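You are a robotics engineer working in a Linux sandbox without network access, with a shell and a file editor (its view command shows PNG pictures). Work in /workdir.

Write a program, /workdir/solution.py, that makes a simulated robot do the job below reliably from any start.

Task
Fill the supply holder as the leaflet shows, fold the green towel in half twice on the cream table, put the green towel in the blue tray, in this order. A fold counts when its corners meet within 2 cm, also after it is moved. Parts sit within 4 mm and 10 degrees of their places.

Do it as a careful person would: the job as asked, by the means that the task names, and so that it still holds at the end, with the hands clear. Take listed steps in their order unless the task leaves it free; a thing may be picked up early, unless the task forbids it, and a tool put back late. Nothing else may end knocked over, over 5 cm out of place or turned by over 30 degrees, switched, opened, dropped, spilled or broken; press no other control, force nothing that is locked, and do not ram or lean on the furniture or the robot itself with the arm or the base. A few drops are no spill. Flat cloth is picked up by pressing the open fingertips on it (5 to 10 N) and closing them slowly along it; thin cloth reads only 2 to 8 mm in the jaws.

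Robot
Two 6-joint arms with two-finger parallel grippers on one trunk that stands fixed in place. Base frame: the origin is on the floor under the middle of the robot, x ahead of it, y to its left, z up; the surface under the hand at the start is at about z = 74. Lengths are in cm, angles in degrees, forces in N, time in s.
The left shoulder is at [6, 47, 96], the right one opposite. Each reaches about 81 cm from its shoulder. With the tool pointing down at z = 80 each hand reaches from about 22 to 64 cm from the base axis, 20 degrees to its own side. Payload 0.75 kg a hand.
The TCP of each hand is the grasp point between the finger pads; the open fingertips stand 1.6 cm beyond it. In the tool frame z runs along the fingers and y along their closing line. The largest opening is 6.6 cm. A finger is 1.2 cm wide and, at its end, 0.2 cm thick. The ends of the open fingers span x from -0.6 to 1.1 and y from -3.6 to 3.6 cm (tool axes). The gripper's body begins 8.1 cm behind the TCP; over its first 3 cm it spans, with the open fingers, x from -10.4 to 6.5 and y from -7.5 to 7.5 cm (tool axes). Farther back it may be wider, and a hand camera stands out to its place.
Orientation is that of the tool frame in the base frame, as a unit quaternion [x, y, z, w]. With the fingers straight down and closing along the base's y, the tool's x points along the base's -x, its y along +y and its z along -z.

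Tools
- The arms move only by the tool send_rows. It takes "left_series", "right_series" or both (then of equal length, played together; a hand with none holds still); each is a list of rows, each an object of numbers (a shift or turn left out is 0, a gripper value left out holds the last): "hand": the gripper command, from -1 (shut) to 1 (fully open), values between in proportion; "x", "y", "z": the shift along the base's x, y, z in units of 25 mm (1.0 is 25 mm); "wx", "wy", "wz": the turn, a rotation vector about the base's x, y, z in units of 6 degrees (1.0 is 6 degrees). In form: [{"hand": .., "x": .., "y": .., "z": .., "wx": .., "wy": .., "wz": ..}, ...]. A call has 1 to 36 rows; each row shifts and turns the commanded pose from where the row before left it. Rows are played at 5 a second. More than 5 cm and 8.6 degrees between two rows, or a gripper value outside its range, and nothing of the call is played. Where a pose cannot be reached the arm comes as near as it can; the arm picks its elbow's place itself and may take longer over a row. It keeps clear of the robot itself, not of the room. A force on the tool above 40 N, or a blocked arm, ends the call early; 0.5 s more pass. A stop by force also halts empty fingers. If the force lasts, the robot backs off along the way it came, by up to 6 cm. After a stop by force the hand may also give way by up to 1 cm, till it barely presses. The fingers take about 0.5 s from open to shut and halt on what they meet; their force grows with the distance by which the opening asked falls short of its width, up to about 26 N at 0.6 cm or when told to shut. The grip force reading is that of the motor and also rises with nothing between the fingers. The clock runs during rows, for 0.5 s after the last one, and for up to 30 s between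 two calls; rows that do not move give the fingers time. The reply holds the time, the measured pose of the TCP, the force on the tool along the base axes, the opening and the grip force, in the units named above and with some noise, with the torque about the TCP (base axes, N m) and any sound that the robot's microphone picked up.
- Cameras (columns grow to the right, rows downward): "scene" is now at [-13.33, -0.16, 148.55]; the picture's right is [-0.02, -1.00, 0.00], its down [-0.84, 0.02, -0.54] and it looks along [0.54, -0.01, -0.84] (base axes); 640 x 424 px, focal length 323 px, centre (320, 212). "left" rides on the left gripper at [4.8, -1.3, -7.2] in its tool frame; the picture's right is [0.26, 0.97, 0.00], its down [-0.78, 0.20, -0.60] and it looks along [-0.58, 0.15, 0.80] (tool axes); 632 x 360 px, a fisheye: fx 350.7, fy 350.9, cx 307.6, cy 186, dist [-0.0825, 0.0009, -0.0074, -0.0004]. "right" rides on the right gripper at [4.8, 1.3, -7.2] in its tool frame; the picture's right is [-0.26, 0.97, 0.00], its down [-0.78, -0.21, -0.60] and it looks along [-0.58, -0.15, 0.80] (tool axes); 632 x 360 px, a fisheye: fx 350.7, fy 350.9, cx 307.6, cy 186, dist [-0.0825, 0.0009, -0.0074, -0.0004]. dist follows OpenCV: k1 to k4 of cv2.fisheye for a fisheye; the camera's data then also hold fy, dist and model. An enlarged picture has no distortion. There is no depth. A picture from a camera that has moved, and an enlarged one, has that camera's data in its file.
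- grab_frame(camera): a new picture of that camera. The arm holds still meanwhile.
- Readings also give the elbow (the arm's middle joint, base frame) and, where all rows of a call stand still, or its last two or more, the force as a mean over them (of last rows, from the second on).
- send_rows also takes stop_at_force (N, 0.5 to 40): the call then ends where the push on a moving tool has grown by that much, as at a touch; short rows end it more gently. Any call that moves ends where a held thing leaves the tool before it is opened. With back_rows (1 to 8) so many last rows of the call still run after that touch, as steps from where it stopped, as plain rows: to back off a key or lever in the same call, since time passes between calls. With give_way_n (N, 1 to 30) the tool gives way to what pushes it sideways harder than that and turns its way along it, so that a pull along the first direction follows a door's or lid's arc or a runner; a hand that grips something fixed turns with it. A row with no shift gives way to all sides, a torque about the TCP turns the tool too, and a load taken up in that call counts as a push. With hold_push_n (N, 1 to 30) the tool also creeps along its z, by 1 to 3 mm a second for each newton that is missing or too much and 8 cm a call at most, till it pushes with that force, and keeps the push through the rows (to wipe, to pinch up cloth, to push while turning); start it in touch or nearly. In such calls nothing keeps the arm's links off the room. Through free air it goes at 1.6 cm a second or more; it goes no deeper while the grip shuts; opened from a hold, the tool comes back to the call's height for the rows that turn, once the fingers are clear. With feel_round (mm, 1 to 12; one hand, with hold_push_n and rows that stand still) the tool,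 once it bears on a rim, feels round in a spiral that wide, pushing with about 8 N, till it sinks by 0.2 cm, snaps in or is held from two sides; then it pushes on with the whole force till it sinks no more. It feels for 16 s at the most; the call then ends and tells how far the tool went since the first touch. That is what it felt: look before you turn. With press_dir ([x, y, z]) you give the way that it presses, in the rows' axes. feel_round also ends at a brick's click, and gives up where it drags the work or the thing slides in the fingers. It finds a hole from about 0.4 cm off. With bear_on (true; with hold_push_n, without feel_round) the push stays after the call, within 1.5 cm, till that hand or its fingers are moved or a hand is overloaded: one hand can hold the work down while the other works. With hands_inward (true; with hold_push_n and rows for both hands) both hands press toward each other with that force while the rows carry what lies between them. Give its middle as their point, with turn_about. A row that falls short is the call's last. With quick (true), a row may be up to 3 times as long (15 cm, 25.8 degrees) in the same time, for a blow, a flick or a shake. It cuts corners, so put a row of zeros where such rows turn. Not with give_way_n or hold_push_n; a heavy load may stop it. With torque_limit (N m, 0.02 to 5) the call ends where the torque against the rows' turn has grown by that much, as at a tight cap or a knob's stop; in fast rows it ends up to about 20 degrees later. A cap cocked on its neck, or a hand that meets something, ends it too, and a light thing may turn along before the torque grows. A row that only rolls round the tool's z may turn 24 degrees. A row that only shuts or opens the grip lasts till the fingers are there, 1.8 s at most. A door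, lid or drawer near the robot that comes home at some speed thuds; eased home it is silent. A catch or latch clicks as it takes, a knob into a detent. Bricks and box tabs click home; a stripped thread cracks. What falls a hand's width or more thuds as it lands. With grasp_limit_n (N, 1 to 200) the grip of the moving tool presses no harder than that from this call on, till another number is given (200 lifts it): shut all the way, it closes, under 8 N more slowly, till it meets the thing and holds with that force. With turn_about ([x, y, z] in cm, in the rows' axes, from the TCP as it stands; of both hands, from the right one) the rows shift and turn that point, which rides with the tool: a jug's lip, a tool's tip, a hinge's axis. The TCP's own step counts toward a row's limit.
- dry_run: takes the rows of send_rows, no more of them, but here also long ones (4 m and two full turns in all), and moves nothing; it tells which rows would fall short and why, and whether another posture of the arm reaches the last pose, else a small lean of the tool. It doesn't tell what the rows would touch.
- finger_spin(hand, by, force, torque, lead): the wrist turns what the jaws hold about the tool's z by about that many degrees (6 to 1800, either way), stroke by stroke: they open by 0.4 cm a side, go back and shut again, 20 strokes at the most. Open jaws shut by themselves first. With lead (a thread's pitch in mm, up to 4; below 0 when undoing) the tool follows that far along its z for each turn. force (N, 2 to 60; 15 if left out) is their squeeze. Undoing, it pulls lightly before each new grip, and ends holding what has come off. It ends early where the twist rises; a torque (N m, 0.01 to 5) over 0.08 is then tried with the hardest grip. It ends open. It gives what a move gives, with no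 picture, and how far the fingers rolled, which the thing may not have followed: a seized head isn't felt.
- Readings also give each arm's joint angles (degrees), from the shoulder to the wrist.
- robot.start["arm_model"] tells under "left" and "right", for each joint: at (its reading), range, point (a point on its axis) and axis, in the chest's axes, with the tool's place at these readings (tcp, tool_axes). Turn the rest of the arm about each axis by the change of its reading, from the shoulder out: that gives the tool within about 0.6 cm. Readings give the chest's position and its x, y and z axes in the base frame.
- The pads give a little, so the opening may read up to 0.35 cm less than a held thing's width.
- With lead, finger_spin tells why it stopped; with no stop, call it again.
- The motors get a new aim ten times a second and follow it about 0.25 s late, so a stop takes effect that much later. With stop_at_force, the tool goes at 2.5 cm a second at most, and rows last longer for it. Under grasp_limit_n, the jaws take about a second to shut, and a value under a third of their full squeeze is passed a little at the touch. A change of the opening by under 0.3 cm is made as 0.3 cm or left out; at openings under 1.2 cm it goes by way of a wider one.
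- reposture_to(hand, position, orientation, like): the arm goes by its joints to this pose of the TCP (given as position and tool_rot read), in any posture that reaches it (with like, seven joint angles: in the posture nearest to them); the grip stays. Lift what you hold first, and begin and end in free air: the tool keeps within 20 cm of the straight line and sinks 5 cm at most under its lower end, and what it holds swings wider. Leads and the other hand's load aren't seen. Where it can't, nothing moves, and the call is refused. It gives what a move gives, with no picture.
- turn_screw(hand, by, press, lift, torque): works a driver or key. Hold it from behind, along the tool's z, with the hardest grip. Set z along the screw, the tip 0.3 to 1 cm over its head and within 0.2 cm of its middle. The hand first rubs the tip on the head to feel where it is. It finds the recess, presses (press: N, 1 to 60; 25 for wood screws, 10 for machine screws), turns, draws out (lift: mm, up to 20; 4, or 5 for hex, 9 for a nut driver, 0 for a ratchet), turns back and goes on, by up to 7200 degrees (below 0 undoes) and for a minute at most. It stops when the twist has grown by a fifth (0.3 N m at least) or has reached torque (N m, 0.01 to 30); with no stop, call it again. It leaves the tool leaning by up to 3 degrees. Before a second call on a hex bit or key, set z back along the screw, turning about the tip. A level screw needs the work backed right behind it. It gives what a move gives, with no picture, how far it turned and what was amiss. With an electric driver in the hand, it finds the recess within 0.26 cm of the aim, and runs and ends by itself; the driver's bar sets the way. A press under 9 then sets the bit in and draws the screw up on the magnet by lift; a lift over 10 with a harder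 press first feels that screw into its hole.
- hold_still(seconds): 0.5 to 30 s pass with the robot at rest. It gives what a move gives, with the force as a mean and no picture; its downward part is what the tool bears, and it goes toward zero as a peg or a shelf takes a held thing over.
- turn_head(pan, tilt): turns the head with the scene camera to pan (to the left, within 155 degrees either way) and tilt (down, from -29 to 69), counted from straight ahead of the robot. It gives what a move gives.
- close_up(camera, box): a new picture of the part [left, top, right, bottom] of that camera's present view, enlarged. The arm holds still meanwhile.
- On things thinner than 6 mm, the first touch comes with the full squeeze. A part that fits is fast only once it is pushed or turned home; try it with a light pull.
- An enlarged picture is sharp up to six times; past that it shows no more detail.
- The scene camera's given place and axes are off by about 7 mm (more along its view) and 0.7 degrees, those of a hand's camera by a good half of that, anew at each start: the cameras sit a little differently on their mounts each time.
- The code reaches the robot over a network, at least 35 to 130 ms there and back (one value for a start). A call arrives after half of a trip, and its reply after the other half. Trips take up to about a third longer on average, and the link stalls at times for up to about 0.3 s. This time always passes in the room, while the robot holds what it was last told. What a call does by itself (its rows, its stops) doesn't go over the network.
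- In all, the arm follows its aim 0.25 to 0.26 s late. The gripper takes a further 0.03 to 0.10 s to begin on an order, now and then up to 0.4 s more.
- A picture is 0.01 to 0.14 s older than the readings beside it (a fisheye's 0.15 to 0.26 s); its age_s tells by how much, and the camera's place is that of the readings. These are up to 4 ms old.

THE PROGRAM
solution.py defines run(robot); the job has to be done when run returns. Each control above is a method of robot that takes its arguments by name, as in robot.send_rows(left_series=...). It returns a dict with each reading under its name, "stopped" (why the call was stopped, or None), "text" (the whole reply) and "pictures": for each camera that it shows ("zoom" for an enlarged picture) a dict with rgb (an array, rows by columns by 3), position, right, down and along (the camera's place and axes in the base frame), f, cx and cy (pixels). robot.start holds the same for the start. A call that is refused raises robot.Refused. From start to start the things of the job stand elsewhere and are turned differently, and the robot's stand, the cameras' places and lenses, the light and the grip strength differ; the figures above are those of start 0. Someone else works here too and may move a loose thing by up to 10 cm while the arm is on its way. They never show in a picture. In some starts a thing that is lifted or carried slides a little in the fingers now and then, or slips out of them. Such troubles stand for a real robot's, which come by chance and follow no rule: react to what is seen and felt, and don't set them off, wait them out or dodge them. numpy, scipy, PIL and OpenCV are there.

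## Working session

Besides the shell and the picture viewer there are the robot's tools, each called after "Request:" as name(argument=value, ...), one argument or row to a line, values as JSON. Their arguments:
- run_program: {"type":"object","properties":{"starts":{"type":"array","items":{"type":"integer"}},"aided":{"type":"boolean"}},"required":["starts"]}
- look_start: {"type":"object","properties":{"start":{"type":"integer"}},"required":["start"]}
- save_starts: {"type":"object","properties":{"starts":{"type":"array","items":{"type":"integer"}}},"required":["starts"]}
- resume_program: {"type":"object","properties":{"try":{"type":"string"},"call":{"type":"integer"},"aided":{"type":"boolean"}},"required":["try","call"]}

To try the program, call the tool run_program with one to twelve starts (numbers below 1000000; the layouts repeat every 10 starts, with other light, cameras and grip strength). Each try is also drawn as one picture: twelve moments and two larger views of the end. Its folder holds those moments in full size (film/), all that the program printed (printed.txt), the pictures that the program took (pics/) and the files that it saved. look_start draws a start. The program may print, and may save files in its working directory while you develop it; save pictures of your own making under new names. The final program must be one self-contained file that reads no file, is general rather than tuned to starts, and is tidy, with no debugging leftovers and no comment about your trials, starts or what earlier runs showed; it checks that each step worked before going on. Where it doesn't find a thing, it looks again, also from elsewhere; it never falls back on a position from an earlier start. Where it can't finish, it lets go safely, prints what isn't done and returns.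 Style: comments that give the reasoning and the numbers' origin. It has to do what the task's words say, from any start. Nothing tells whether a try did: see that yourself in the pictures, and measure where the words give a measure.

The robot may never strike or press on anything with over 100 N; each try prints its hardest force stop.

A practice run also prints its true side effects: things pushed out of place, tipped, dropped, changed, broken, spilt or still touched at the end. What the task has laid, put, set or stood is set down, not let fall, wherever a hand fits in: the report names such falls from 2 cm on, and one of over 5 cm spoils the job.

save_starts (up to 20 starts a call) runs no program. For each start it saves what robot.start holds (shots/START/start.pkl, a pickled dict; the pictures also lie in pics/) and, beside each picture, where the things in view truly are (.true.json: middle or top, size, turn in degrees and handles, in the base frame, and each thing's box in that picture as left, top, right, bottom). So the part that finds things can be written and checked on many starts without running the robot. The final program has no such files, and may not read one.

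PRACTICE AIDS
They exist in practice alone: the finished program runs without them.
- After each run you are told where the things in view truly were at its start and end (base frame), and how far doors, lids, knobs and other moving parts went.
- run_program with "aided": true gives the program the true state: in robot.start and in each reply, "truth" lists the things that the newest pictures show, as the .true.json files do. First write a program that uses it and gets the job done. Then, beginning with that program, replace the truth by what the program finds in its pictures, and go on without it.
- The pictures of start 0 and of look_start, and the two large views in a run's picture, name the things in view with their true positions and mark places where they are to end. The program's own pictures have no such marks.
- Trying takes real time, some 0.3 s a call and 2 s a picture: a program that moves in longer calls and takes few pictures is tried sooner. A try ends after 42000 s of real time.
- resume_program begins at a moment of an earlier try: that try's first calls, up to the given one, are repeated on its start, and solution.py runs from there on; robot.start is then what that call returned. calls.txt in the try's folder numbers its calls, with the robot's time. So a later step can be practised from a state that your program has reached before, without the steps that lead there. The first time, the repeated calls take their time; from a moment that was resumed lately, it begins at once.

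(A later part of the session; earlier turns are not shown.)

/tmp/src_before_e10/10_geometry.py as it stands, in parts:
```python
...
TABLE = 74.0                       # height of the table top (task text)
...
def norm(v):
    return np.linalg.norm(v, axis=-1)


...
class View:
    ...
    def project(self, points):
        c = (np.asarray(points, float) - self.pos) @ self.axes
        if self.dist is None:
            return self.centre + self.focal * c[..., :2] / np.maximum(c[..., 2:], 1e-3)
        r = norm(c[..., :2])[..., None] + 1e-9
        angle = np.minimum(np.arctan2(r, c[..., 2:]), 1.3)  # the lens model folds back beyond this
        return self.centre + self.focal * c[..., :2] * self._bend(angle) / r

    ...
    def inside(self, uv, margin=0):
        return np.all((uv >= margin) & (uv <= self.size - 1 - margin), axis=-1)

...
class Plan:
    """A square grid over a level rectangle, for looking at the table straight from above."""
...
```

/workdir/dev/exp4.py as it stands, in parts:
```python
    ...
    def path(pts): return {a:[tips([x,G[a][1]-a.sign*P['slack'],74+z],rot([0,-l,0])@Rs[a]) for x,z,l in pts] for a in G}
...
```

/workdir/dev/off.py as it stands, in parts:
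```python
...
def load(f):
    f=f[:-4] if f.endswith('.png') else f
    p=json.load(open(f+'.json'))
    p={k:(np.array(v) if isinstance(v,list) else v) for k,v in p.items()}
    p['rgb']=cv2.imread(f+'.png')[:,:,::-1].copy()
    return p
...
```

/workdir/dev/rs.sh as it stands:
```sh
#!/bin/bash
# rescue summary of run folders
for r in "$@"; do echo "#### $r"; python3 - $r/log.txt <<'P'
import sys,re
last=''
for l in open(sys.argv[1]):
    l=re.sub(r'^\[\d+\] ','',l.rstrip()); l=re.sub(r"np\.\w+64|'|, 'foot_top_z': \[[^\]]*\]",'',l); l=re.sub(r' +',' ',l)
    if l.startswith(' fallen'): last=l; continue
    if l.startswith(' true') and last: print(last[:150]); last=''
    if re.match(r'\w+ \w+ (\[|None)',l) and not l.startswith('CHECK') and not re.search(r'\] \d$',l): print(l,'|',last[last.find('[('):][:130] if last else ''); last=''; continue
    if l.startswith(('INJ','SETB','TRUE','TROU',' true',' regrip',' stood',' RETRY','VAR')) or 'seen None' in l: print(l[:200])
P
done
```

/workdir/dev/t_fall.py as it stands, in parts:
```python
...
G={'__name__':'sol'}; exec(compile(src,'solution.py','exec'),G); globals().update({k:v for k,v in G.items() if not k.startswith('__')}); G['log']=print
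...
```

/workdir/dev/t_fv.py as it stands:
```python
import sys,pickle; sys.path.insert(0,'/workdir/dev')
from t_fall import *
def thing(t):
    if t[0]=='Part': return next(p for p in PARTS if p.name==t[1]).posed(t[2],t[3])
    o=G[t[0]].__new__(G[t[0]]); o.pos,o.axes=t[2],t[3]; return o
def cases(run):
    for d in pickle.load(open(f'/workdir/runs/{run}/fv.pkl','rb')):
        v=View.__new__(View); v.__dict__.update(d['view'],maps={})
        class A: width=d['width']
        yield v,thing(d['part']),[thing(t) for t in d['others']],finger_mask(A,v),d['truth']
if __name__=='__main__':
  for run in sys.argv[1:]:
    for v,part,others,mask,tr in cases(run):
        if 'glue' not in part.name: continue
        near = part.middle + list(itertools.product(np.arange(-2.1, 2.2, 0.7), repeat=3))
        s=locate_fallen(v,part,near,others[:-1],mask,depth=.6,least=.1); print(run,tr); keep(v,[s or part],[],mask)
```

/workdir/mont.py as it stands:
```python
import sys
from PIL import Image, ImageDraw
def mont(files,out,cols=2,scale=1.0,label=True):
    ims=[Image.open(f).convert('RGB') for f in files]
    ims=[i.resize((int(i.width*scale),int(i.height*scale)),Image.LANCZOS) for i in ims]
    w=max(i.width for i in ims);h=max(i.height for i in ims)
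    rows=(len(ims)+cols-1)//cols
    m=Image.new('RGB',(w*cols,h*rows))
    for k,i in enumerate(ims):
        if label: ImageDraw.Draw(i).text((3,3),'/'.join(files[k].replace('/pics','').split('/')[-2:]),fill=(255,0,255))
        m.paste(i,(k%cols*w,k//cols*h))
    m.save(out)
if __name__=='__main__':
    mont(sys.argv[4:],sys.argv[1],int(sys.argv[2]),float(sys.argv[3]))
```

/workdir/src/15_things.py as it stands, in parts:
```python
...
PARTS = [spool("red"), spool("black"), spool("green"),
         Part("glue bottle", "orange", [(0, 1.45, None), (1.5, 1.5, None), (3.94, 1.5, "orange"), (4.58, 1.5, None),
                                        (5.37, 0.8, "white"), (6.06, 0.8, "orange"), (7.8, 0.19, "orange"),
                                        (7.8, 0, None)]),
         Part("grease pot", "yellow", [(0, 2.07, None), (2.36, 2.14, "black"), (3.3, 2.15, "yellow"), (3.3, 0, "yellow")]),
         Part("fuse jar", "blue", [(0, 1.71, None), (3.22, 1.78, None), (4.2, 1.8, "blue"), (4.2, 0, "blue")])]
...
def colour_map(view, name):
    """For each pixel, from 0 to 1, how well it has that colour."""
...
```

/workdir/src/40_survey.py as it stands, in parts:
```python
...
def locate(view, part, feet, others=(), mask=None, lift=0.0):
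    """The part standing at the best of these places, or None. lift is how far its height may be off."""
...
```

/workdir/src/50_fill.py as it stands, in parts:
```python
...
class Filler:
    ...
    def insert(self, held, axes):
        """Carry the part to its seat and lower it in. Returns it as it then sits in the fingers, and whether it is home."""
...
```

Request:
run_program(
  starts=[403,404,405,406,411,412,414,415,417,418],
  aided=true,
)

```text
start 403: the program ran to its end; ended at 456 s after 295 calls; force stops 0; side effects: none; picture: runs/094_start403/film.png
truly, at the start (base frame, cm): green wire spool middle [32.6, 54.3, 75.5], turned -175.0 degrees; red wire spool middle [37.7, 35.2, 75.5], turned -91.0 degrees; black wire spool middle [39.2, 27.8, 75.5], turned 89.0 degrees; glue bottle middle [47.2, 51.1, 77.9], turned -42.0 degrees; blue fuse jar middle [44.4, 42.1, 76.1], turned -132.0 degrees; yellow grease pot middle [30.3, 42.2, 75.6], turned -99.0 degrees; green towel middle [46.2, -1.3, 74.1], its own corners [[30.3, 18.3, 74.1], [33.5, -21.7, 74.1], [61.2, -20.5, 74.1], [58.0, 19.5, 74.1]], 100% lying open; cream table top [60.0, 1.5, 74.0], turned -90.0 degrees; towel tray top [45.0, -33.0, 74.4], turned -90.0 degrees; blue tray middle [45.0, -33.0, 75.7], turned -90.0 degrees
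truly, at the end (base frame, cm): green wire spool middle [58.2, 28.8, 76.3], turned -175.0 degrees; red wire spool middle [58.3, 43.2, 76.3], turned -79.0 degrees; black wire spool middle [58.3, 35.9, 76.3], turned 89.0 degrees; glue bottle middle [52.1, 43.2, 78.7], turned -12.0 degrees; blue fuse jar middle [52.0, 35.9, 76.9], turned -118.0 degrees; yellow grease pot middle [52.1, 28.7, 76.4], turned -101.0 degrees; green towel middle [46.2, -1.3, 74.1], its own corners [[30.3, 18.3, 74.1], [33.5, -21.7, 74.1], [61.2, -20.5, 74.1], [58.0, 19.5, 74.1]], 100% lying open; cream table top [60.0, 1.5, 74.0], turned -90.0 degrees; towel tray top [45.0, -33.0, 74.4], turned -90.0 degrees; blue tray middle [45.0, -33.0, 75.7], turned -90.0 degrees
Setback: the red spool is not in the fingers.
Setback: the glue bottle is not in the fingers.
Setback: the fuse jar is not in the fingers.
Stopped: fill only. Not done: fold the towel once; fold it again; put it in the tray.

start 404: the program ran to its end; ended at 411 s after 270 calls; force stops 0; side effects: none; picture: runs/094_start404/film.png
truly, at the start (base frame, cm): green wire spool middle [44.1, 29.9, 75.5], turned 84.0 degrees; red wire spool middle [34.8, 27.6, 75.5], turned 148.0 degrees; black wire spool middle [34.0, 43.8, 75.5], turned 72.0 degrees; glue bottle middle [42.9, 53.7, 77.9], turned -149.0 degrees; blue fuse jar middle [55.1, 51.4, 76.1], turned 86.0 degrees; yellow grease pot middle [30.4, 36.1, 75.6], turned 148.0 degrees; green towel middle [47.6, -1.1, 74.1], its own corners [[31.8, 18.6, 74.1], [34.8, -21.4, 74.1], [62.5, -20.3, 74.1], [59.5, 19.7, 74.1]], 100% lying open; cream table top [60.0, 1.5, 74.0], turned -90.0 degrees; towel tray top [45.0, -33.0, 74.4], turned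 -90.0 degrees; blue tray middle [45.0, -33.0, 75.7], turned -90.0 degrees
truly, at the end (base frame, cm): green wire spool middle [58.3, 28.8, 76.3], turned 92.0 degrees; red wire spool middle [58.2, 43.2, 76.3], turned 146.0 degrees; black wire spool middle [58.2, 36.0, 76.3], turned 73.0 degrees; glue bottle middle [51.8, 43.3, 78.7], turned -147.0 degrees; blue fuse jar middle [52.6, 36.7, 77.3], turned -65.0 degrees; yellow grease pot middle [51.9, 28.9, 76.4], turned 168.0 degrees; green towel middle [47.6, -1.1, 74.1], its own corners [[31.8, 18.6, 74.1], [34.8, -21.4, 74.1], [62.5, -20.3, 74.1], [59.5, 19.7, 74.1]], 100% lying open; cream table top [60.0, 1.5, 74.0], turned -90.0 degrees; towel tray top [45.0, -33.0, 74.4], turned -90.0 degrees; blue tray middle [45.0, -33.0, 75.7], turned -90.0 degrees
Setback: the green spool is not in the fingers.
Setback: the grease pot is not in the fingers.
Setback: the fuse jar is not in the fingers.
Setback: the hand's camera does not recognise the fuse jar.
Setback: the hand's camera does not recognise the fuse jar.
Setback: the hand's camera does not recognise the fuse jar.
Setback: the hand's camera does not recognise the fuse jar.
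Setback: the hand's camera does not recognise the fuse jar.
Stopped: the hand's camera does not recognise the fuse jar. Not done: fill the holder; fold the towel once; fold it again; put it in the tray.

start 405: the program ran to its end; ended at 385 s after 264 calls; force stops 0; side effects: none; picture: runs/094_start405/film.png
truly, at the start (base frame, cm): green wire spool middle [48.8, 53.8, 75.5], turned -96.0 degrees; red wire spool middle [43.5, 30.4, 75.5], turned 112.0 degrees; black wire spool middle [36.6, 29.2, 75.5], turned -179.0 degrees; glue bottle middle [39.0, 47.2, 77.9], turned -130.0 degrees; blue fuse jar middle [27.7, 30.0, 76.1], turned -71.0 degrees; yellow grease pot middle [38.1, 39.0, 75.6], turned 31.0 degrees; green towel middle [50.7, 0.0, 74.1], its own corners [[35.8, 20.4, 74.1], [37.0, -19.7, 74.1], [64.7, -19.9, 74.1], [63.5, 20.2, 74.1]], 100% lying open; cream table top [60.0, 1.5, 74.0], turned -90.0 degrees; towel tray top [45.0, -33.0, 74.4], turned -90.0 degrees; blue tray middle [45.0, -33.0, 75.7], turned -90.0 degrees
truly, at the end (base frame, cm): 
Setback: the black spool is not in the fingers.
Setback: the grease pot is not in the fingers.
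Setback: the fuse jar is not in the fingers.
Stopped: fill only. Not done: fold the towel once; fold it again; put it in the tray.

start 406: the program ran to its end; ended at 527 s after 336 calls; force stops 0; side effects: none; picture: runs/094_start406/film.png
truly, at the start (base frame, cm): green wire spool middle [37.6, 50.0, 75.5], turned 9.0 degrees; red wire spool middle [33.7, 41.1, 75.5], turned 110.0 degrees; black wire spool middle [39.0, 30.3, 75.5], turned -22.0 degrees; glue bottle middle [30.3, 33.9, 77.9], turned 122.0 degrees; blue fuse jar middle [26.6, 51.7, 76.1], turned -160.0 degrees; yellow grease pot middle [26.2, 41.6, 75.6], turned 119.0 degrees; green towel middle [43.9, 1.6, 74.1], its own corners [[30.1, 22.7, 74.1], [29.3, -17.4, 74.1], [57.0, -19.0, 74.1], [57.8, 21.1, 74.1]], 100% lying open; cream table top [55.0, 1.5, 74.0], turned -90.0 degrees; towel tray top [40.0, -33.0, 74.4], turned -90.0 degrees; blue tray middle [40.0, -33.0, 75.7], turned -90.0 degrees; leaflet middle [71.9, 22.1, 87.3], turned -93.0 degrees
truly, at the end (base frame, cm): green wire spool middle [53.2, 28.7, 76.3], turned 9.0 degrees; red wire spool middle [53.3, 43.3, 76.3], turned 109.0 degrees; black wire spool middle [53.3, 35.9, 76.3], turned -16.0 degrees; glue bottle middle [47.0, 43.2, 78.7], turned 151.0 degrees; blue fuse jar middle [47.0, 35.9, 76.9], turned -157.0 degrees; yellow grease pot middle [47.0, 28.7, 76.4], turned 120.0 degrees; green towel middle [43.9, 1.6, 74.1], its own corners [[30.1, 22.7, 74.1], [29.3, -17.4, 74.1], [57.0, -19.0, 74.1], [57.8, 21.1, 74.1]], 100% lying open; cream table top [55.0, 1.5, 74.0], turned -90.0 degrees; towel tray top [40.0, -33.0, 74.4], turned -90.0 degrees; blue tray middle [40.0, -33.0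, 75.7], turned -90.0 degrees
Setback: the black spool is not in the fingers.
Setback: the black spool does not stand upright yet.
Setback: the glue bottle is not in the fingers.
Setback: the glue bottle does not stand upright yet.
Setback: the fuse jar is not in the fingers.
Stopped: fill only. Not done: fold the towel once; fold it again; put it in the tray.

start 411: the program ran to its end; ended at 460 s after 303 calls; force stops 0; side effects: none; picture: runs/094_start411/film.png
truly, at the start (base frame, cm): green wire spool middle [42.2, 47.9, 75.5], turned -106.0 degrees; red wire spool middle [43.5, 39.5, 75.5], turned 169.0 degrees; black wire spool middle [41.1, 29.8, 75.5], turned 156.0 degrees; glue bottle middle [32.7, 34.9, 77.9], turned -107.0 degrees; blue fuse jar middle [29.2, 43.0, 76.1], turned 176.0 degrees; yellow grease pot middle [32.2, 53.2, 75.6], turned 138.0 degrees; green towel middle [50.4, 0.6, 74.1], its own corners [[35.0, 20.6, 74.1], [37.2, -19.4, 74.1], [64.9, -19.0, 74.1], [62.7, 21.1, 74.1]], 100% lying open; cream table top [60.0, 1.5, 74.0], turned -90.0 degrees; towel tray top [45.0, -33.0, 74.4], turned -90.0 degrees; blue tray middle [45.0, -33.0, 75.7], turned -90.0 degrees
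truly, at the end (base frame, cm): green wire spool middle [58.3, 28.7, 76.3], turned -106.0 degrees; red wire spool middle [58.3, 43.2, 76.3], turned -40.0 degrees; black wire spool middle [58.3, 36.0, 76.3], turned 156.0 degrees; glue bottle middle [52.1, 43.2, 78.7], turned -121.0 degrees; blue fuse jar middle [52.0, 36.0, 76.9], turned -153.0 degrees; yellow grease pot middle [51.9, 28.8, 76.4], turned 138.0 degrees; green towel middle [50.4, 0.6, 74.1], its own corners [[35.0, 20.6, 74.1], [37.2, -19.4, 74.1], [64.9, -19.0, 74.1], [62.7, 21.1, 74.1]], 100% lying open; cream table top [60.0, 1.5, 74.0], turned -90.0 degrees; towel tray top [45.0, -33.0, 74.4], turned -90.0 degrees; blue tray middle [45.0, -33.0, 75.7], turned -90.0 degrees
Setback: the red spool is not in the fingers.
Setback: the glue bottle is not in the fingers.
Setback: the glue bottle is not in the fingers.
Setback: the fuse jar is not in the fingers.
Stopped: fill only. Not done: fold the towel once; fold it again; put it in the tray.

start 412: the program ran to its end; ended at 550 s after 366 calls; force stops 16, the hardest at 63 N; side effects: none; picture: runs/094_start412/film.png
truly, at the start (base frame, cm): green wire spool middle [55.9, 51.4, 75.5], turned 69.0 degrees; red wire spool middle [49.5, 28.3, 75.5], turned -66.0 degrees; black wire spool middle [38.4, 42.5, 75.5], turned -151.0 degrees; glue bottle middle [38.4, 33.8, 77.9], turned 65.0 degrees; blue fuse jar middle [33.7, 53.8, 76.1], turned 80.0 degrees; yellow grease pot middle [43.2, 53.1, 75.6], turned -28.0 degrees; green towel middle [51.9, 0.5, 74.1], its own corners [[34.6, 18.9, 74.1], [40.8, -20.8, 74.1], [68.3, -17.5, 74.1], [62.1, 22.1, 74.1]], 100% lying open; cream table top [65.0, 1.5, 74.0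], turned -90.0 degrees; towel tray top [50.0, -33.0, 74.4], turned -90.0 degrees; blue tray middle [50.0, -33.0, 75.7], turned -90.0 degrees
truly, at the end (base frame, cm): green wire spool middle [63.3, 28.8, 76.3], turned 70.0 degrees; red wire spool middle [63.3, 43.2, 76.3], turned -67.0 degrees; black wire spool middle [63.3, 36.0, 76.3], turned -154.0 degrees; glue bottle middle [57.0, 43.2, 78.7], turned 66.0 degrees; blue fuse jar middle [44.0, 36.5, 76.1], turned -172.0 degrees; yellow grease pot middle [56.9, 28.8, 76.4], turned -43.0 degrees; green towel middle [51.9, 0.5, 74.1], its own corners [[34.6, 18.9, 74.1], [40.8, -20.8, 74.1], [68.3, -17.5, 74.1], [62.1, 22.1, 74.1]], 100% lying open; cream table top [65.0, 1.5, 74.0], turned -90.0 degrees; towel tray top [50.0, -33.0, 74.4], turned -90.0 degrees
Setback: the black spool is no longer where it was.
Setback: the black spool is not in the fingers.
Setback: the grease pot is not in the fingers.
Setback: the grease pot is no longer where it was.
Setback: the fuse jar is not in the fingers.
Setback: the fuse jar does not stand upright yet.
Setback: the fuse jar is not in the fingers.
Setback: the fuse jar is not in the fingers.
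Setback: the fuse jar is not in the fingers.
Setback: the fuse jar is not in the fingers.
Stopped: the fuse jar is not in the fingers. Not done: fill the holder; fold the towel once; fold it again; put it in the tray.

start 414: the program ran to its end; ended at 506 s after 351 calls; force stops 0; side effects: none; picture: runs/094_start414/film.png
truly, at the start (base frame, cm): green wire spool middle [44.1, 29.9, 75.5], turned 84.0 degrees; red wire spool middle [34.8, 27.6, 75.5], turned 148.0 degrees; black wire spool middle [34.0, 43.8, 75.5], turned 72.0 degrees; glue bottle middle [42.9, 53.7, 77.9], turned -149.0 degrees; blue fuse jar middle [55.1, 51.4, 76.1], turned 86.0 degrees; yellow grease pot middle [30.4, 36.1, 75.6], turned 148.0 degrees; green towel middle [47.6, -1.1, 74.1], its own corners [[31.8, 18.6, 74.1], [34.8, -21.4, 74.1], [62.5, -20.4, 74.1], [59.5, 19.6, 74.1]], 100% lying open; cream table top [60.0, 1.5, 74.0], turned -90.0 degrees; towel tray top [45.0, -33.0, 74.4], turned -90.0 degrees
truly, at the end (base frame, cm): green wire spool middle [58.3, 28.8, 76.3], turned 82.0 degrees; red wire spool middle [58.3, 43.2, 76.3], turned 146.0 degrees; black wire spool middle [58.3, 36.0, 76.3], turned 126.0 degrees; glue bottle middle [51.8, 43.3, 78.7], turned -6.0 degrees; blue fuse jar middle [52.0, 35.9, 76.9], turned 88.0 degrees; yellow grease pot middle [51.9, 28.8, 76.4], turned 147.0 degrees; green towel middle [47.6, -1.1, 74.1], its own corners [[31.8, 18.6, 74.1], [34.8, -21.4, 74.1], [62.5, -20.4, 74.1], [59.5, 19.6, 74.1]], 100% lying open; cream table top [60.0, 1.5, 74.0], turned -90.0 degrees; towel tray top [45.0, -33.0, 74.4], turned -90.0 degrees; blue tray middle [45.0, -33.0, 75.7], turned -90.0 degrees
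Setback: the black spool is not in the fingers.
Setback: the glue bottle is not in the fingers.
Setback: the glue bottle does not stand upright yet.
Setback: the fuse jar is not in the fingers.
Setback: the hand's camera does not recognise the fuse jar.
Setback: the fuse jar is out of reach.
Setback: the hand's camera does not recognise the fuse jar.
Stopped: fill only. Not done: fold the towel once; fold it again; put it in the tray.

start 415: the program ran to its end; ended at 467 s after 298 calls; force stops 0; side effects: none; picture: runs/094_start415/film.png
truly, at the start (base frame, cm): green wire spool middle [48.8, 53.8, 75.5], turned -96.0 degrees; red wire spool middle [43.5, 30.4, 75.5], turned 112.0 degrees; black wire spool middle [36.6, 29.2, 75.5], turned -179.0 degrees; glue bottle middle [39.0, 47.2, 77.9], turned -130.0 degrees; blue fuse jar middle [27.7, 30.0, 76.1], turned -71.0 degrees; yellow grease pot middle [38.1, 39.0, 75.6], turned 31.0 degrees; green towel middle [50.7, 0.0, 74.1], its own corners [[35.8, 20.4, 74.1], [37.0, -19.7, 74.1], [64.7, -19.9, 74.1], [63.5, 20.2, 74.1]], 100% lying open; cream table top [60.0, 1.5, 74.0], turned -90.0 degrees; towel tray top [45.0, -33.0, 74.4], turned -90.0 degrees; blue tray middle [45.0, -33.0, 75.7], turned -90.0 degrees
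truly, at the end (base frame, cm): green wire spool middle [58.3, 28.8, 76.3], turned -98.0 degrees; red wire spool middle [58.2, 43.2, 76.3], turned 111.0 degrees; black wire spool middle [58.3, 36.0, 76.3], turned -173.0 degrees; glue bottle middle [51.9, 43.3, 78.7], turned -133.0 degrees; blue fuse jar middle [51.9, 36.0, 76.9], turned -72.0 degrees; yellow grease pot middle [52.0, 28.9, 76.4], turned 55.0 degrees; green towel middle [50.7, 0.0, 74.1], its own corners [[35.8, 20.4, 74.1], [37.0, -19.7, 74.1], [64.7, -19.9, 74.1], [63.5, 20.2, 74.1]], 100% lying open; cream table top [60.0, 1.5, 74.0], turned -90.0 degrees; towel tray top [45.0, -33.0, 74.4], turned -90.0 degrees; blue tray middle [45.0, -33.0, 75.7], turned -90.0 degrees
Setback: the black spool is not in the fingers.
Setback: the glue bottle is not in the fingers.
Setback: the glue bottle is not in the fingers.
Setback: the glue bottle is out of reach.
Setback: the glue bottle is out of reach.
Setback: the grease pot is not in the fingers.
Stopped: fill only. Not done: fold the towel once; fold it again; put it in the tray.

start 417: the program ran to its end; ended at 455 s after 304 calls; force stops 0; side effects: none; picture: runs/094_start417/film.png
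truly, at the start (base frame, cm): green wire spool middle [46.6, 47.4, 75.5], turned 171.0 degrees; red wire spool middle [42.5, 29.0, 75.5], turned -100.0 degrees; black wire spool middle [51.5, 30.7, 75.5], turned -166.0 degrees; glue bottle middle [49.1, 37.0, 77.9], turned -175.0 degrees; blue fuse jar middle [42.7, 37.4, 76.1], turned 32.0 degrees; yellow grease pot middle [62.8, 51.9, 75.6], turned 32.0 degrees; green towel middle [52.9, -1.1, 74.1], its own corners [[37.3, 18.7, 74.1], [40.0, -21.3, 74.1], [67.6, -20.5, 74.1], [65.0, 19.5, 74.1]], 100% lying open; cream table top [70.0, 1.5, 74.0], turned -90.0 degrees; towel tray top [55.0, -33.0, 74.4], turned -90.0 degrees
truly, at the end (base frame, cm): green wire spool middle [68.3, 28.7, 76.3], turned 170.0 degrees; red wire spool middle [68.3, 43.2, 76.3], turned -101.0 degrees; black wire spool middle [68.3, 36.0, 76.3], turned -87.0 degrees; glue bottle middle [62.0, 43.2, 78.7], turned 113.0 degrees; blue fuse jar middle [62.0, 36.0, 76.9], turned 32.0 degrees; yellow grease pot middle [61.9, 28.7, 76.4], turned 32.0 degrees; green towel middle [52.9, -1.1, 74.1], its own corners [[37.3, 18.7, 74.1], [40.0, -21.3, 74.1], [67.6, -20.5, 74.1], [65.0, 19.5, 74.1]], 100% lying open; cream table top [70.0, 1.5, 74.0], turned -90.0 degrees; towel tray top [55.0, -33.0, 74.4], turned -90.0 degrees
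Setback: the black spool is not in the fingers.
Setback: the glue bottle is not in the fingers.
Setback: the glue bottle does not stand upright yet.
Setback: the glue bottle does not stand upright yet.
Setback: the fuse jar is not in the fingers.
Stopped: fill only. Not done: fold the towel once; fold it again; put it in the tray.

start 418: the program ran to its end; ended at 356 s after 266 calls; force stops 0; side effects: none; picture: runs/094_start418/film.png
truly, at the start (base frame, cm): green wire spool middle [39.6, 51.2, 75.5], turned 84.0 degrees; red wire spool middle [38.2, 42.1, 75.5], turned 133.0 degrees; black wire spool middle [41.4, 32.9, 75.5], turned 86.0 degrees; glue bottle middle [31.3, 30.3, 77.9], turned 83.0 degrees; blue fuse jar middle [29.2, 47.0, 76.1], turned -40.0 degrees; yellow grease pot middle [50.5, 53.5, 75.6], turned 106.0 degrees; green towel middle [48.8, 1.0, 74.1], its own corners [[30.9, 18.9, 74.1], [38.4, -20.6, 74.1], [65.8, -16.5, 74.1], [58.3, 22.9, 74.1]], 100% lying open; cream table top [60.0, 1.5, 74.0], turned -90.0 degrees; towel tray top [45.0, -33.0, 74.4], turned -90.0 degrees; blue tray middle [45.0, -33.0, 75.7], turned -90.0 degrees
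truly, at the end (base frame, cm): green wire spool middle [58.3, 28.9, 76.3], turned 87.0 degrees; red wire spool middle [58.1, 43.2, 76.3], turned 145.0 degrees; black wire spool middle [58.3, 36.0, 76.3], turned 85.0 degrees; glue bottle middle [31.9, 51.9, 75.5], turned -166.0 degrees; blue fuse jar middle [29.2, 47.0, 76.1], turned -40.0 degrees; yellow grease pot middle [50.5, 53.5, 75.6], turned 106.0 degrees; green towel middle [48.8, 1.0, 74.1], its own corners [[30.9, 18.9, 74.1], [38.4, -20.6, 74.1], [65.8, -16.5, 74.1], [58.3, 22.9, 74.1]], 100% lying open; cream table top [60.0, 1.5, 74.0], turned -90.0 degrees; towel tray top [45.0, -33.0, 74.4], turned -90.0 degrees; blue tray middle [45.0, -33.0, 75.7], turned -90.0 degrees
Setback: the red spool is not in the fingers.
Setback: the glue bottle is not in the fingers.
Setback: the glue bottle does not stand upright yet.
Setback: the glue bottle is out of reach.
Setback: the glue bottle is out of reach.
Setback: the glue bottle is out of reach.
Setback: the glue bottle is not in the fingers.
Stopped: the glue bottle is not in the fingers. Not done: fill the holder; fold the towel once; fold it again; put it in the tray.
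```

```bash
cd /workdir && cp src/50_fill.py dev/fill_094.py; dev/rs.sh runs/094_start404 | tail -14 | cut -c1-210; dev/rs.sh runs/094_start412 | tail -42 | cut -c1-210; dev/rs.sh runs/094_start418 | tail -36 | cut -c1-210
```

```text
SETBACK the hands camera does not recognise the fuse jar
fuse jar None 117 | [(0.92), (0.69), (0.66)] [((0.39), [-0.6, -0.7, -0.5]), ((0.31), [-0.7, 0.7, 0.0]), ((0.24), [0.6, 0.8, 0.0])] [53.93 38.63 76.35]
TRUE [(green, [58.3, 28.8, 76.3], 180), (fuse , [52.6, 36.7, 77.3], 117)] {fuse jar}
 fallen fuse jar 194 [(0.21), (0.18), (0.18)] [((0.09), [0.0, -0.0, -1.0]), ((0.05), [0.0, -1.0, 0.0]), ((0.02), [-1.0, 0.0, 0.0])] [55.07 35.89 78.1 
 true {centre: [52.6, 36.7, 77.3], yaw: -65.0, tilt: 117} tool [0. 0. 0.]
SETBACK the hands camera does not recognise the fuse jar
fuse jar None 117 | [(0.92), (0.66), (0.65)] [((0.4), [-0.6, -0.7, -0.5]), ((0.32), [-0.7, 0.7, -0.0]), ((0.23), [0.6, 0.8, 0.1])] [53.93 38.63 76.35]
TRUE [(green, [58.3, 28.8, 76.3], 180), (fuse , [52.6, 36.7, 77.3], 117)] {fuse jar}
 fallen fuse jar 191 [(0.15), (0.14), (0.12)] [((0.04), [0.0, -1.0, 0.1]), ((0.03), [0.0, -0.0, -1.0]), ((0.02), [-0.0, -0.9, 0.5])] [52.94 37.82 77.2
 true {centre: [52.6, 36.7, 77.3], yaw: -65.0, tilt: 117} tool [0. 0. 0.]
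SETBACK the hands camera does not recognise the fuse jar
fuse jar None 118 | [(0.93), (0.7), (0.65)] [((0.4), [-0.6, -0.7, -0.5]), ((0.33), [-0.7, 0.7, -0.0]), ((0.21), [0.5, 0.9, -0.1])] [53.96 38.65 76.32]
TRUE [(green, [58.3, 28.8, 76.3], 180), (fuse , [52.6, 36.7, 77.3], 117)] {fuse jar}
TROUBLE the hands camera does not recognise the fuse jar
 true {centre: [43.1, 55.7, 75.8], yaw: -167.0, tilt: 89} tool [ 26.66 33.62 -72.08]
 regrip 2.95 3.6 [-0.02 0. -0.12] tool [ 26.66 33.62 -72.08] ((50), (5.750238588400215))
 stood [-0.37 0.01 0.07] [43.33 36.05 76.74] [-34.75 -41.41 -74.52]
 true {centre: [43.7, 36.1, 79.4], yaw: -157.0, tilt: 175}
fuse jar None 90 | [(0.62), (0.49), (0.47)] [((0.29), [-0.7, 0.7, 0.0]), ((0.11), [-1.0, -0.1, 0.1]), ((0.11), [-1.0, 0.1, -0.1])] [53.23 61.14 76.6 
TRUE [(fuse , [44.0, 36.5, 76.1], 180)] {fuse jar}
SETBACK the fuse jar does not stand upright yet
fuse jar None 90 | [(0.61), (0.49), (0.47)] [((0.27), [-0.7, 0.7, 0.0]), ((0.13), [-1.0, -0.1, 0.1]), ((0.11), [-0.8, 0.4, -0.5])] [53.26 61.17 76.61
TRUE [(fuse , [44.0, 36.5, 76.1], 180)] {fuse jar}
 fallen fuse jar 390 [(0.67), (0.59), (0.54)] [((0.18), [-0.7, 0.7, 0.0]), ((0.13), [0.2, -1.0, -0.1]), ((0.11), [0.5, -0.9, -0.0])] [54.04 61.43 76.6
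 true {centre: [44.0, 36.5, 76.1], yaw: -172.0, tilt: 180} tool [0. 0. 0.]
 fallen fuse jar 467 [(0.69)] [((0.14), [-0.7, 0.7, -0.0])] [53.31 62.52 75.02]
 true {centre: [44.0, 36.5, 76.1], yaw: -172.0, tilt: 180} tool [ 21.13 -9.41 -45.09]
 regrip 0.0 3.6 [-0.03 -0.17 1.2 ] tool [ 21.13 -9.41 -45.09] ((-35), (54.54754720576109))
SETBACK the fuse jar is not in the fingers
fuse jar None 90 | [(0.62), (0.49), (0.47)] [((0.28), [-0.7, 0.7, 0.0]), ((0.12), [-1.0, -0.1, 0.1]), ((0.09), [-1.0, 0.2, -0.1])] [53.26 61.17 76.61
TRUE [(fuse , [44.0, 36.5, 76.1], 180)] {fuse jar}
 fallen fuse jar 365 [(0.77), (0.65), (0.55)] [((0.3), [-0.7, 0.7, 0.0]), ((0.17), [0.3, -1.0, 0.0]), ((0.13), [0.5, -0.9, -0.0])] [54.69 61.78 75.06]
 true {centre: [44.0, 36.5, 76.1], yaw: -172.0, tilt: 180} tool [0. 0. 0.]
 fallen fuse jar 471 [(0.49)] [((0.27), [-0.6, 0.8, 0.0])] [55. 63.26 76.38]
 true {centre: [44.0, 36.5, 76.1], yaw: -172.0, tilt: 180} tool [ 7.64 19.02 -43.5 ]
 regrip 0.0 3.6 [-3.08 -0.29 8.14] tool [ 7.64 19.02 -43.5 ] ((-35), (72.9816379658556))
SETBACK the fuse jar is not in the fingers
fuse jar None 90 | [(0.61), (0.48), (0.47)] [((0.3), [-0.7, 0.7, 0.0]), ((0.12), [-1.0, -0.1, 0.2]), ((0.09), [1.0, 0.1, -0.1])] [53.25 61.16 76.6 ]
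TRUE [(fuse , [44.0, 36.5, 76.1], 180)] {fuse jar}
 fallen fuse jar 398 [(0.67), (0.61), (0.57)] [((0.35), [-0.7, 0.7, 0.0]), ((0.14), [0.5, -0.9, -0.0]), ((0.13), [0.3, -1.0, -0.0])] [54.82 62.09 75.9
 true {centre: [44.0, 36.5, 76.1], yaw: -172.0, tilt: 180} tool [0. 0. 0.]
 fallen fuse jar 341 [(0.37)] [((0.04), [-0.7, 0.7, 0.0])] [53.61 63.42 74.75]
 true {centre: [44.0, 36.5, 76.1], yaw: -172.0, tilt: 180} tool [ 12.7 5.11 -43.72]
 regrip 0.0 3.6 [-2.59 2.14 6.4 ] tool [ 12.7 5.11 -43.72] ((-35), (66.22179558556729))
SETBACK the fuse jar is not in the fingers
fuse jar None 90 | [(0.62), (0.49), (0.47)] [((0.26), [-0.7, 0.7, 0.0]), ((0.11), [-1.0, -0.1, 0.1]), ((0.1), [-0.8, 0.4, -0.5])] [53.28 61.19 76.62]
TRUE [(fuse , [44.0, 36.5, 76.1], 180)] {fuse jar}
 fallen fuse jar 378 [(0.73), (0.65), (0.61)] [((0.22), [-0.7, 0.7, 0.0]), ((0.17), [0.5, -0.8, -0.0]), ((0.16), [0.3, -1.0, -0.0])] [54.67 61.72 74.8
 true {centre: [44.0, 36.5, 76.1], yaw: -172.0, tilt: 180} tool [0. 0. 0.]
 fallen fuse jar 441 [(0.39)] [((0.07), [-0.7, 0.7, -0.0])] [54.04 62.3 76.46]
 true {centre: [44.0, 36.5, 76.1], yaw: -172.0, tilt: 180} tool [ 7.58 19.03 -43.14]
 regrip 0.0 3.6 [-3.02 1.7 8.79] tool [ 7.58 19.03 -43.14] ((-35), (74.08887642133897))
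SETBACK the fuse jar is not in the fingers
fuse jar None 90 | [(0.62), (0.49), (0.47)] [((0.29), [-0.7, 0.7, 0.0]), ((0.1), [-0.8, 0.4, -0.5]), ((0.09), [-1.0, 0.2, -0.1])] [53.25 61.16 76.61]
TRUE [(fuse , [44.0, 36.5, 76.1], 180)] {fuse jar}
TROUBLE the fuse jar is not in the fingers
SETBACK the glue bottle does not stand upright yet
glue bottle None 88 | [(0.85), (0.57), (0.53)] [((0.71), [-0.9, 0.5, 0.0]), ((0.24), [-0.9, 0.3, -0.1]), ((0.17), [-0.7, 0.7, -0.0])] [35.77 43.06 76.01
TRUE [(glue , [36.5, 44.0, 75.5], 90)] {glue bottle}
 fallen glue bottle 518 [(0.69), (0.68), (0.62)] [((0.53), [-0.9, 0.5, 0.0]), ((0.52), [-0.9, 0.5, 0.0]), ((0.18), [-0.8, 0.3, 0.5])] [36.13 43.29 75.
 true {centre: [36.5, 44.0, 75.5], yaw: -118.0, tilt: 90} tool [0. 0. 0.]
 fallen glue bottle 729 [(0.84)] [((0.55), [-0.9, 0.5, 0.0])] [36.12 43.06 75.68]
 true {centre: [36.5, 44.0, 75.5], yaw: -118.0, tilt: 90} tool [ -4.82 -19.61 -27.39]
 regrip 2.85 3.0 [ 0.26 -0.07 -0.01] tool [ -4.82 -19.61 -27.39] ((-35), (34.78407826861027))
SETBACK the glue bottle is out of reach
glue bottle None 89 | [(0.86), (0.55), (0.55)] [((0.69), [-0.9, 0.5, 0.0]), ((0.31), [-0.9, 0.4, 0.0]), ((0.19), [-0.9, 0.1, 0.4])] [35.74 42.88 76.3 ]
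TRUE [(glue , [36.7, 44.0, 75.5], 90)] {glue bottle}
 fallen glue bottle 550 [(0.8), (0.77), (0.65)] [((0.53), [-0.9, 0.5, 0.0]), ((0.49), [-0.9, 0.5, 0.0]), ((0.19), [-0.8, 0.3, 0.4])] [36.3 43.29 75.32
 true {centre: [36.7, 44.0, 75.5], yaw: -118.0, tilt: 90} tool [0. 0. 0.]
 fallen glue bottle 729 [(0.85)] [((0.56), [-0.9, 0.5, 0.0])] [36.21 43.05 75.65]
 true {centre: [36.7, 44.0, 75.5], yaw: -118.0, tilt: 90} tool [ -4.88 -19.6 -27.73]
 regrip 2.85 3.0 [ 0.08 -0.03 -0.14] tool [ -4.88 -19.6 -27.73] ((-35), (34.524111925419774))
SETBACK the glue bottle is out of reach
glue bottle None 89 | [(0.87), (0.53), (0.49)] [((0.68), [-0.9, 0.5, 0.0]), ((0.23), [-0.9, 0.4, -0.0]), ((0.14), [-0.7, 0.7, -0.1])] [35.97 43.05 76.01
TRUE [(glue , [36.7, 44.0, 75.5], 90)] {glue bottle}
 fallen glue bottle 559 [(0.76), (0.74), (0.61)] [((0.51), [-0.9, 0.5, 0.0]), ((0.49), [-0.9, 0.5, 0.0]), ((0.16), [-0.7, 0.5, -0.5])] [36.31 43.28 75
 true {centre: [36.7, 44.0, 75.5], yaw: -118.0, tilt: 90} tool [0. 0. 0.]
 fallen glue bottle 729 [(0.81)] [((0.6), [-0.9, 0.5, 0.0])] [36.33 43.05 75.66]
 true {centre: [36.7, 44.0, 75.5], yaw: -118.0, tilt: 90} tool [ -4.9 -19.6 -27.87]
 regrip 2.85 3.0 [ 0.27 -0.06 0.03] tool [ -4.9 -19.6 -27.87] ((-35), (34.49366711391834))
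SETBACK the glue bottle is out of reach
glue bottle None 89 | [(0.86), (0.55), (0.54)] [((0.73), [-0.9, 0.5, 0.0]), ((0.28), [-0.9, 0.4, 0.0]), ((0.15), [-0.7, 0.7, -0.0])] [35.74 42.76 76.57]
TRUE [(glue , [36.9, 44.1, 75.5], 90)] {glue bottle}
 fallen glue bottle 577 [(0.79), (0.7), (0.61)] [((0.52), [-0.9, 0.5, 0.0]), ((0.48), [-0.9, 0.5, 0.0]), ((0.15), [-0.8, 0.4, 0.4])] [36.46 43.32 75.3
 true {centre: [36.9, 44.1, 75.5], yaw: -118.0, tilt: 90} tool [0. 0. 0.]
 fallen glue bottle 0 [] [] None
 true {centre: [31.9, 51.9, 75.5], yaw: -166.0, tilt: 90} tool [ -4.84 -19.61 -27.58]
 regrip 0.0 3.0 [-0.03 -0.5 0.08] tool [ -4.84 -19.61 -27.58] ((-35), (34.36538087453283))
SETBACK the glue bottle is not in the fingers
glue bottle None 91 | [(0.38), (0.29), (0.29)] [((0.27), [-0.2, 1.0, -0.0]), ((0.08), [-0.7, -0.5, 0.5]), ((0.06), [0.9, 0.0, -0.5])] [30.46 50.38 76.29
TRUE [(glue , [31.9, 51.9, 75.5], 90)] {glue bottle}
TROUBLE the glue bottle is not in the fingers
```

```bash
cd /workdir && grep -n "force\|Force\|stopped" runs/094_start412/log.txt | cut -c1-200 | head -30; for r in 404 412 418; do ls runs/094_start$r/k*.jpg | tail -1; done
```

```text
296:[625]  travel 7.3 [-2.57  1.48  3.58] stopped in row 6 (left hand): the force on the tool passed its limit at 60 N (the readings are from after the stop); the commanded pose is now the measured on
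312:[652]  travel 8.5 [-1.79  1.57  1.51] stopped in row 9 (left hand): the force on the tool passed its limit at 48 N (the readings are from after the stop); the commanded pose is now the measured on
328:[683]  travel 7.1 [-2.57  1.45  3.57] stopped in row 6 (left hand): the force on the tool passed its limit at 59 N (the readings are from after the stop); the commanded pose is now the measured on
runs/094_start404/k030.jpg
runs/094_start412/k039.jpg
runs/094_start418/k022.jpg
```

```bash
cd /workdir && grep -n "fallen fuse\|regrip\|stood" runs/094_start412/log.txt | cut -c1-200 | sed -n 5,14p; python3 mont.py /tmp/m1.jpg 3 0.8 runs/094_start412/k0{29,30,31,32,33}.jpg runs/094_start404/k030.jpg runs/094_start414/k0{27,28,29}.jpg
```

```text
172:[372]   regrip 4.16 4.3 [ 0.04 -0.03 -0.05] tool [ 0.75 -0.    0.29] (np.int64(-20), np.float64(1.3017695975644088))
174:[380]   stood [-0.18  0.1   0.58] [44.09 35.7  77.15] [ 0. 20.  0.]
182:[398]   fallen fuse jar 292 [np.float64(1.0), np.float64(0.99), np.float64(0.99)] [(np.float64(0.91), [0.0, -0.0, 1.0]), (np.float64(0.49), [-0.7, -0.8, 0.0]), (np.float64(0.46), [-0.6, -0.8, 0.0]
194:[418]   fallen fuse jar 292 [np.float64(1.0), np.float64(0.99), np.float64(0.99)] [(np.float64(0.91), [0.0, -0.0, 1.0]), (np.float64(0.49), [-0.7, -0.8, 0.0]), (np.float64(0.46), [-0.6, -0.8, 0.0]
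203:[444]   regrip 4.09 4.3 [ 0.    0.13 -0.19] tool [0.46 0.43 8.98] (np.int64(-5), np.float64(1.3187684937259603))
205:[450]   stood [0.29 0.09 0.18] [43.47 35.7  76.26] [0. 5. 0.]
213:[469]   fallen fuse jar 292 [np.float64(1.0), np.float64(1.0), np.float64(0.99)] [(np.float64(0.95), [-0.0, 0.0, 1.0]), (np.float64(0.45), [-0.6, -0.8, 0.0]), (np.float64(0.44), [-0.7, -0.7, 0.1])
247:[531]   fallen fuse jar 264 [np.float64(0.61), np.float64(0.53), np.float64(0.51)] [(np.float64(0.41), [-0.2, 1.0, 0.0]), (np.float64(0.38), [-0.2, 1.0, 0.0]), (np.float64(0.37), [-0.2, 1.0, -0.1]
251:[540]   fallen fuse jar 467 [np.float64(0.93), np.float64(0.56), np.float64(0.5)] [(np.float64(0.35), [0.2, -1.0, -0.1]), (np.float64(0.3), [-0.2, 1.0, -0.0]), (np.float64(0.28), [-0.2, 1.0, -0.0]
254:[548]   fallen fuse jar 726 [np.float64(0.96)] [(np.float64(0.17), [0.2, -1.0, -0.2])] [41.93 59.41 75.49]
```

View /tmp/m1.jpg

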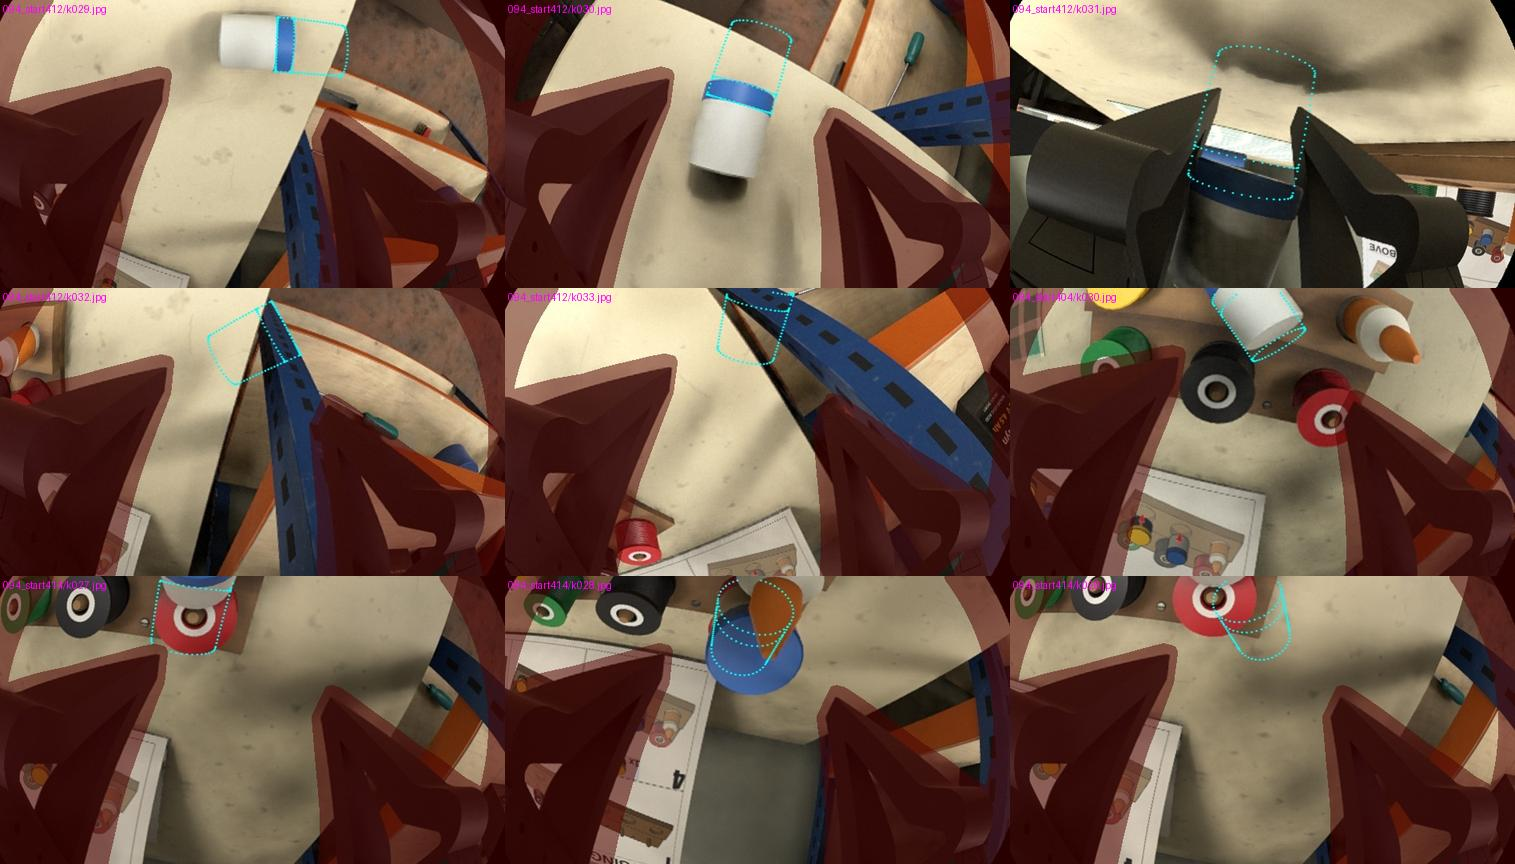

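```bash
cd /workdir && cat > /tmp/t13.py <<'E'
import sys; sys.path.insert(0,'/workdir/dev')
from t_fv import *
import glob
ims=[]
def show(v,c,r):
    colour_map(v,'white'); h=v.maps['hsv']; u=v.project(c).astype(int); r=int(r*v.focal[0]/norm(c-v.pos))
    def crop(a): return cv2.resize(cv2.getRectSubPix(a,(2*r,2*r),(float(u[0]),float(u[1]))),(150,150))
    s=cv2.applyColorMap((np.clip(h[...,1]/0.4,0,1)*255).astype(np.uint8),cv2.COLORMAP_JET)
    ims.append(np.vstack([crop(v.rgb[:,:,::-1].copy()),crop(s)]))
for run in sorted(os.path.basename(os.path.dirname(p)) for p in glob.glob('/workdir/runs/09[34]_*/fv.pkl')):
  n=0
  for i,(v,part,others,mask,tr) in enumerate(cases(run)):
    if 'jar' in part.name and n<2: n+=1; show(v,part.middle,4.5)
G['log']=lambda *a:None
for run in sorted(glob.glob('/workdir/runs/094_*')):
    j=[p for p in sorted(glob.glob(run+'/pics/*_zoom.json')) if int(os.path.basename(p)[:3])<13]
    for p in j[-2:]:
        v=load(p[14:-5]); g=Plan([25,22],[70,58],0.5,TABLE).points.reshape(-1,3); f=locate(v,PARTS[5],g[v.inside(v.project(g))])
        if f: show(v,f.middle,4.5); break
while len(ims)%10: ims.append(0*ims[0])
cv2.imwrite('/tmp/m1.jpg',np.vstack([np.hstack(ims[i:i+10]) for i in range(0,len(ims),10)]))
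E
python3 /tmp/t13.py
```

```text
(no output)
```

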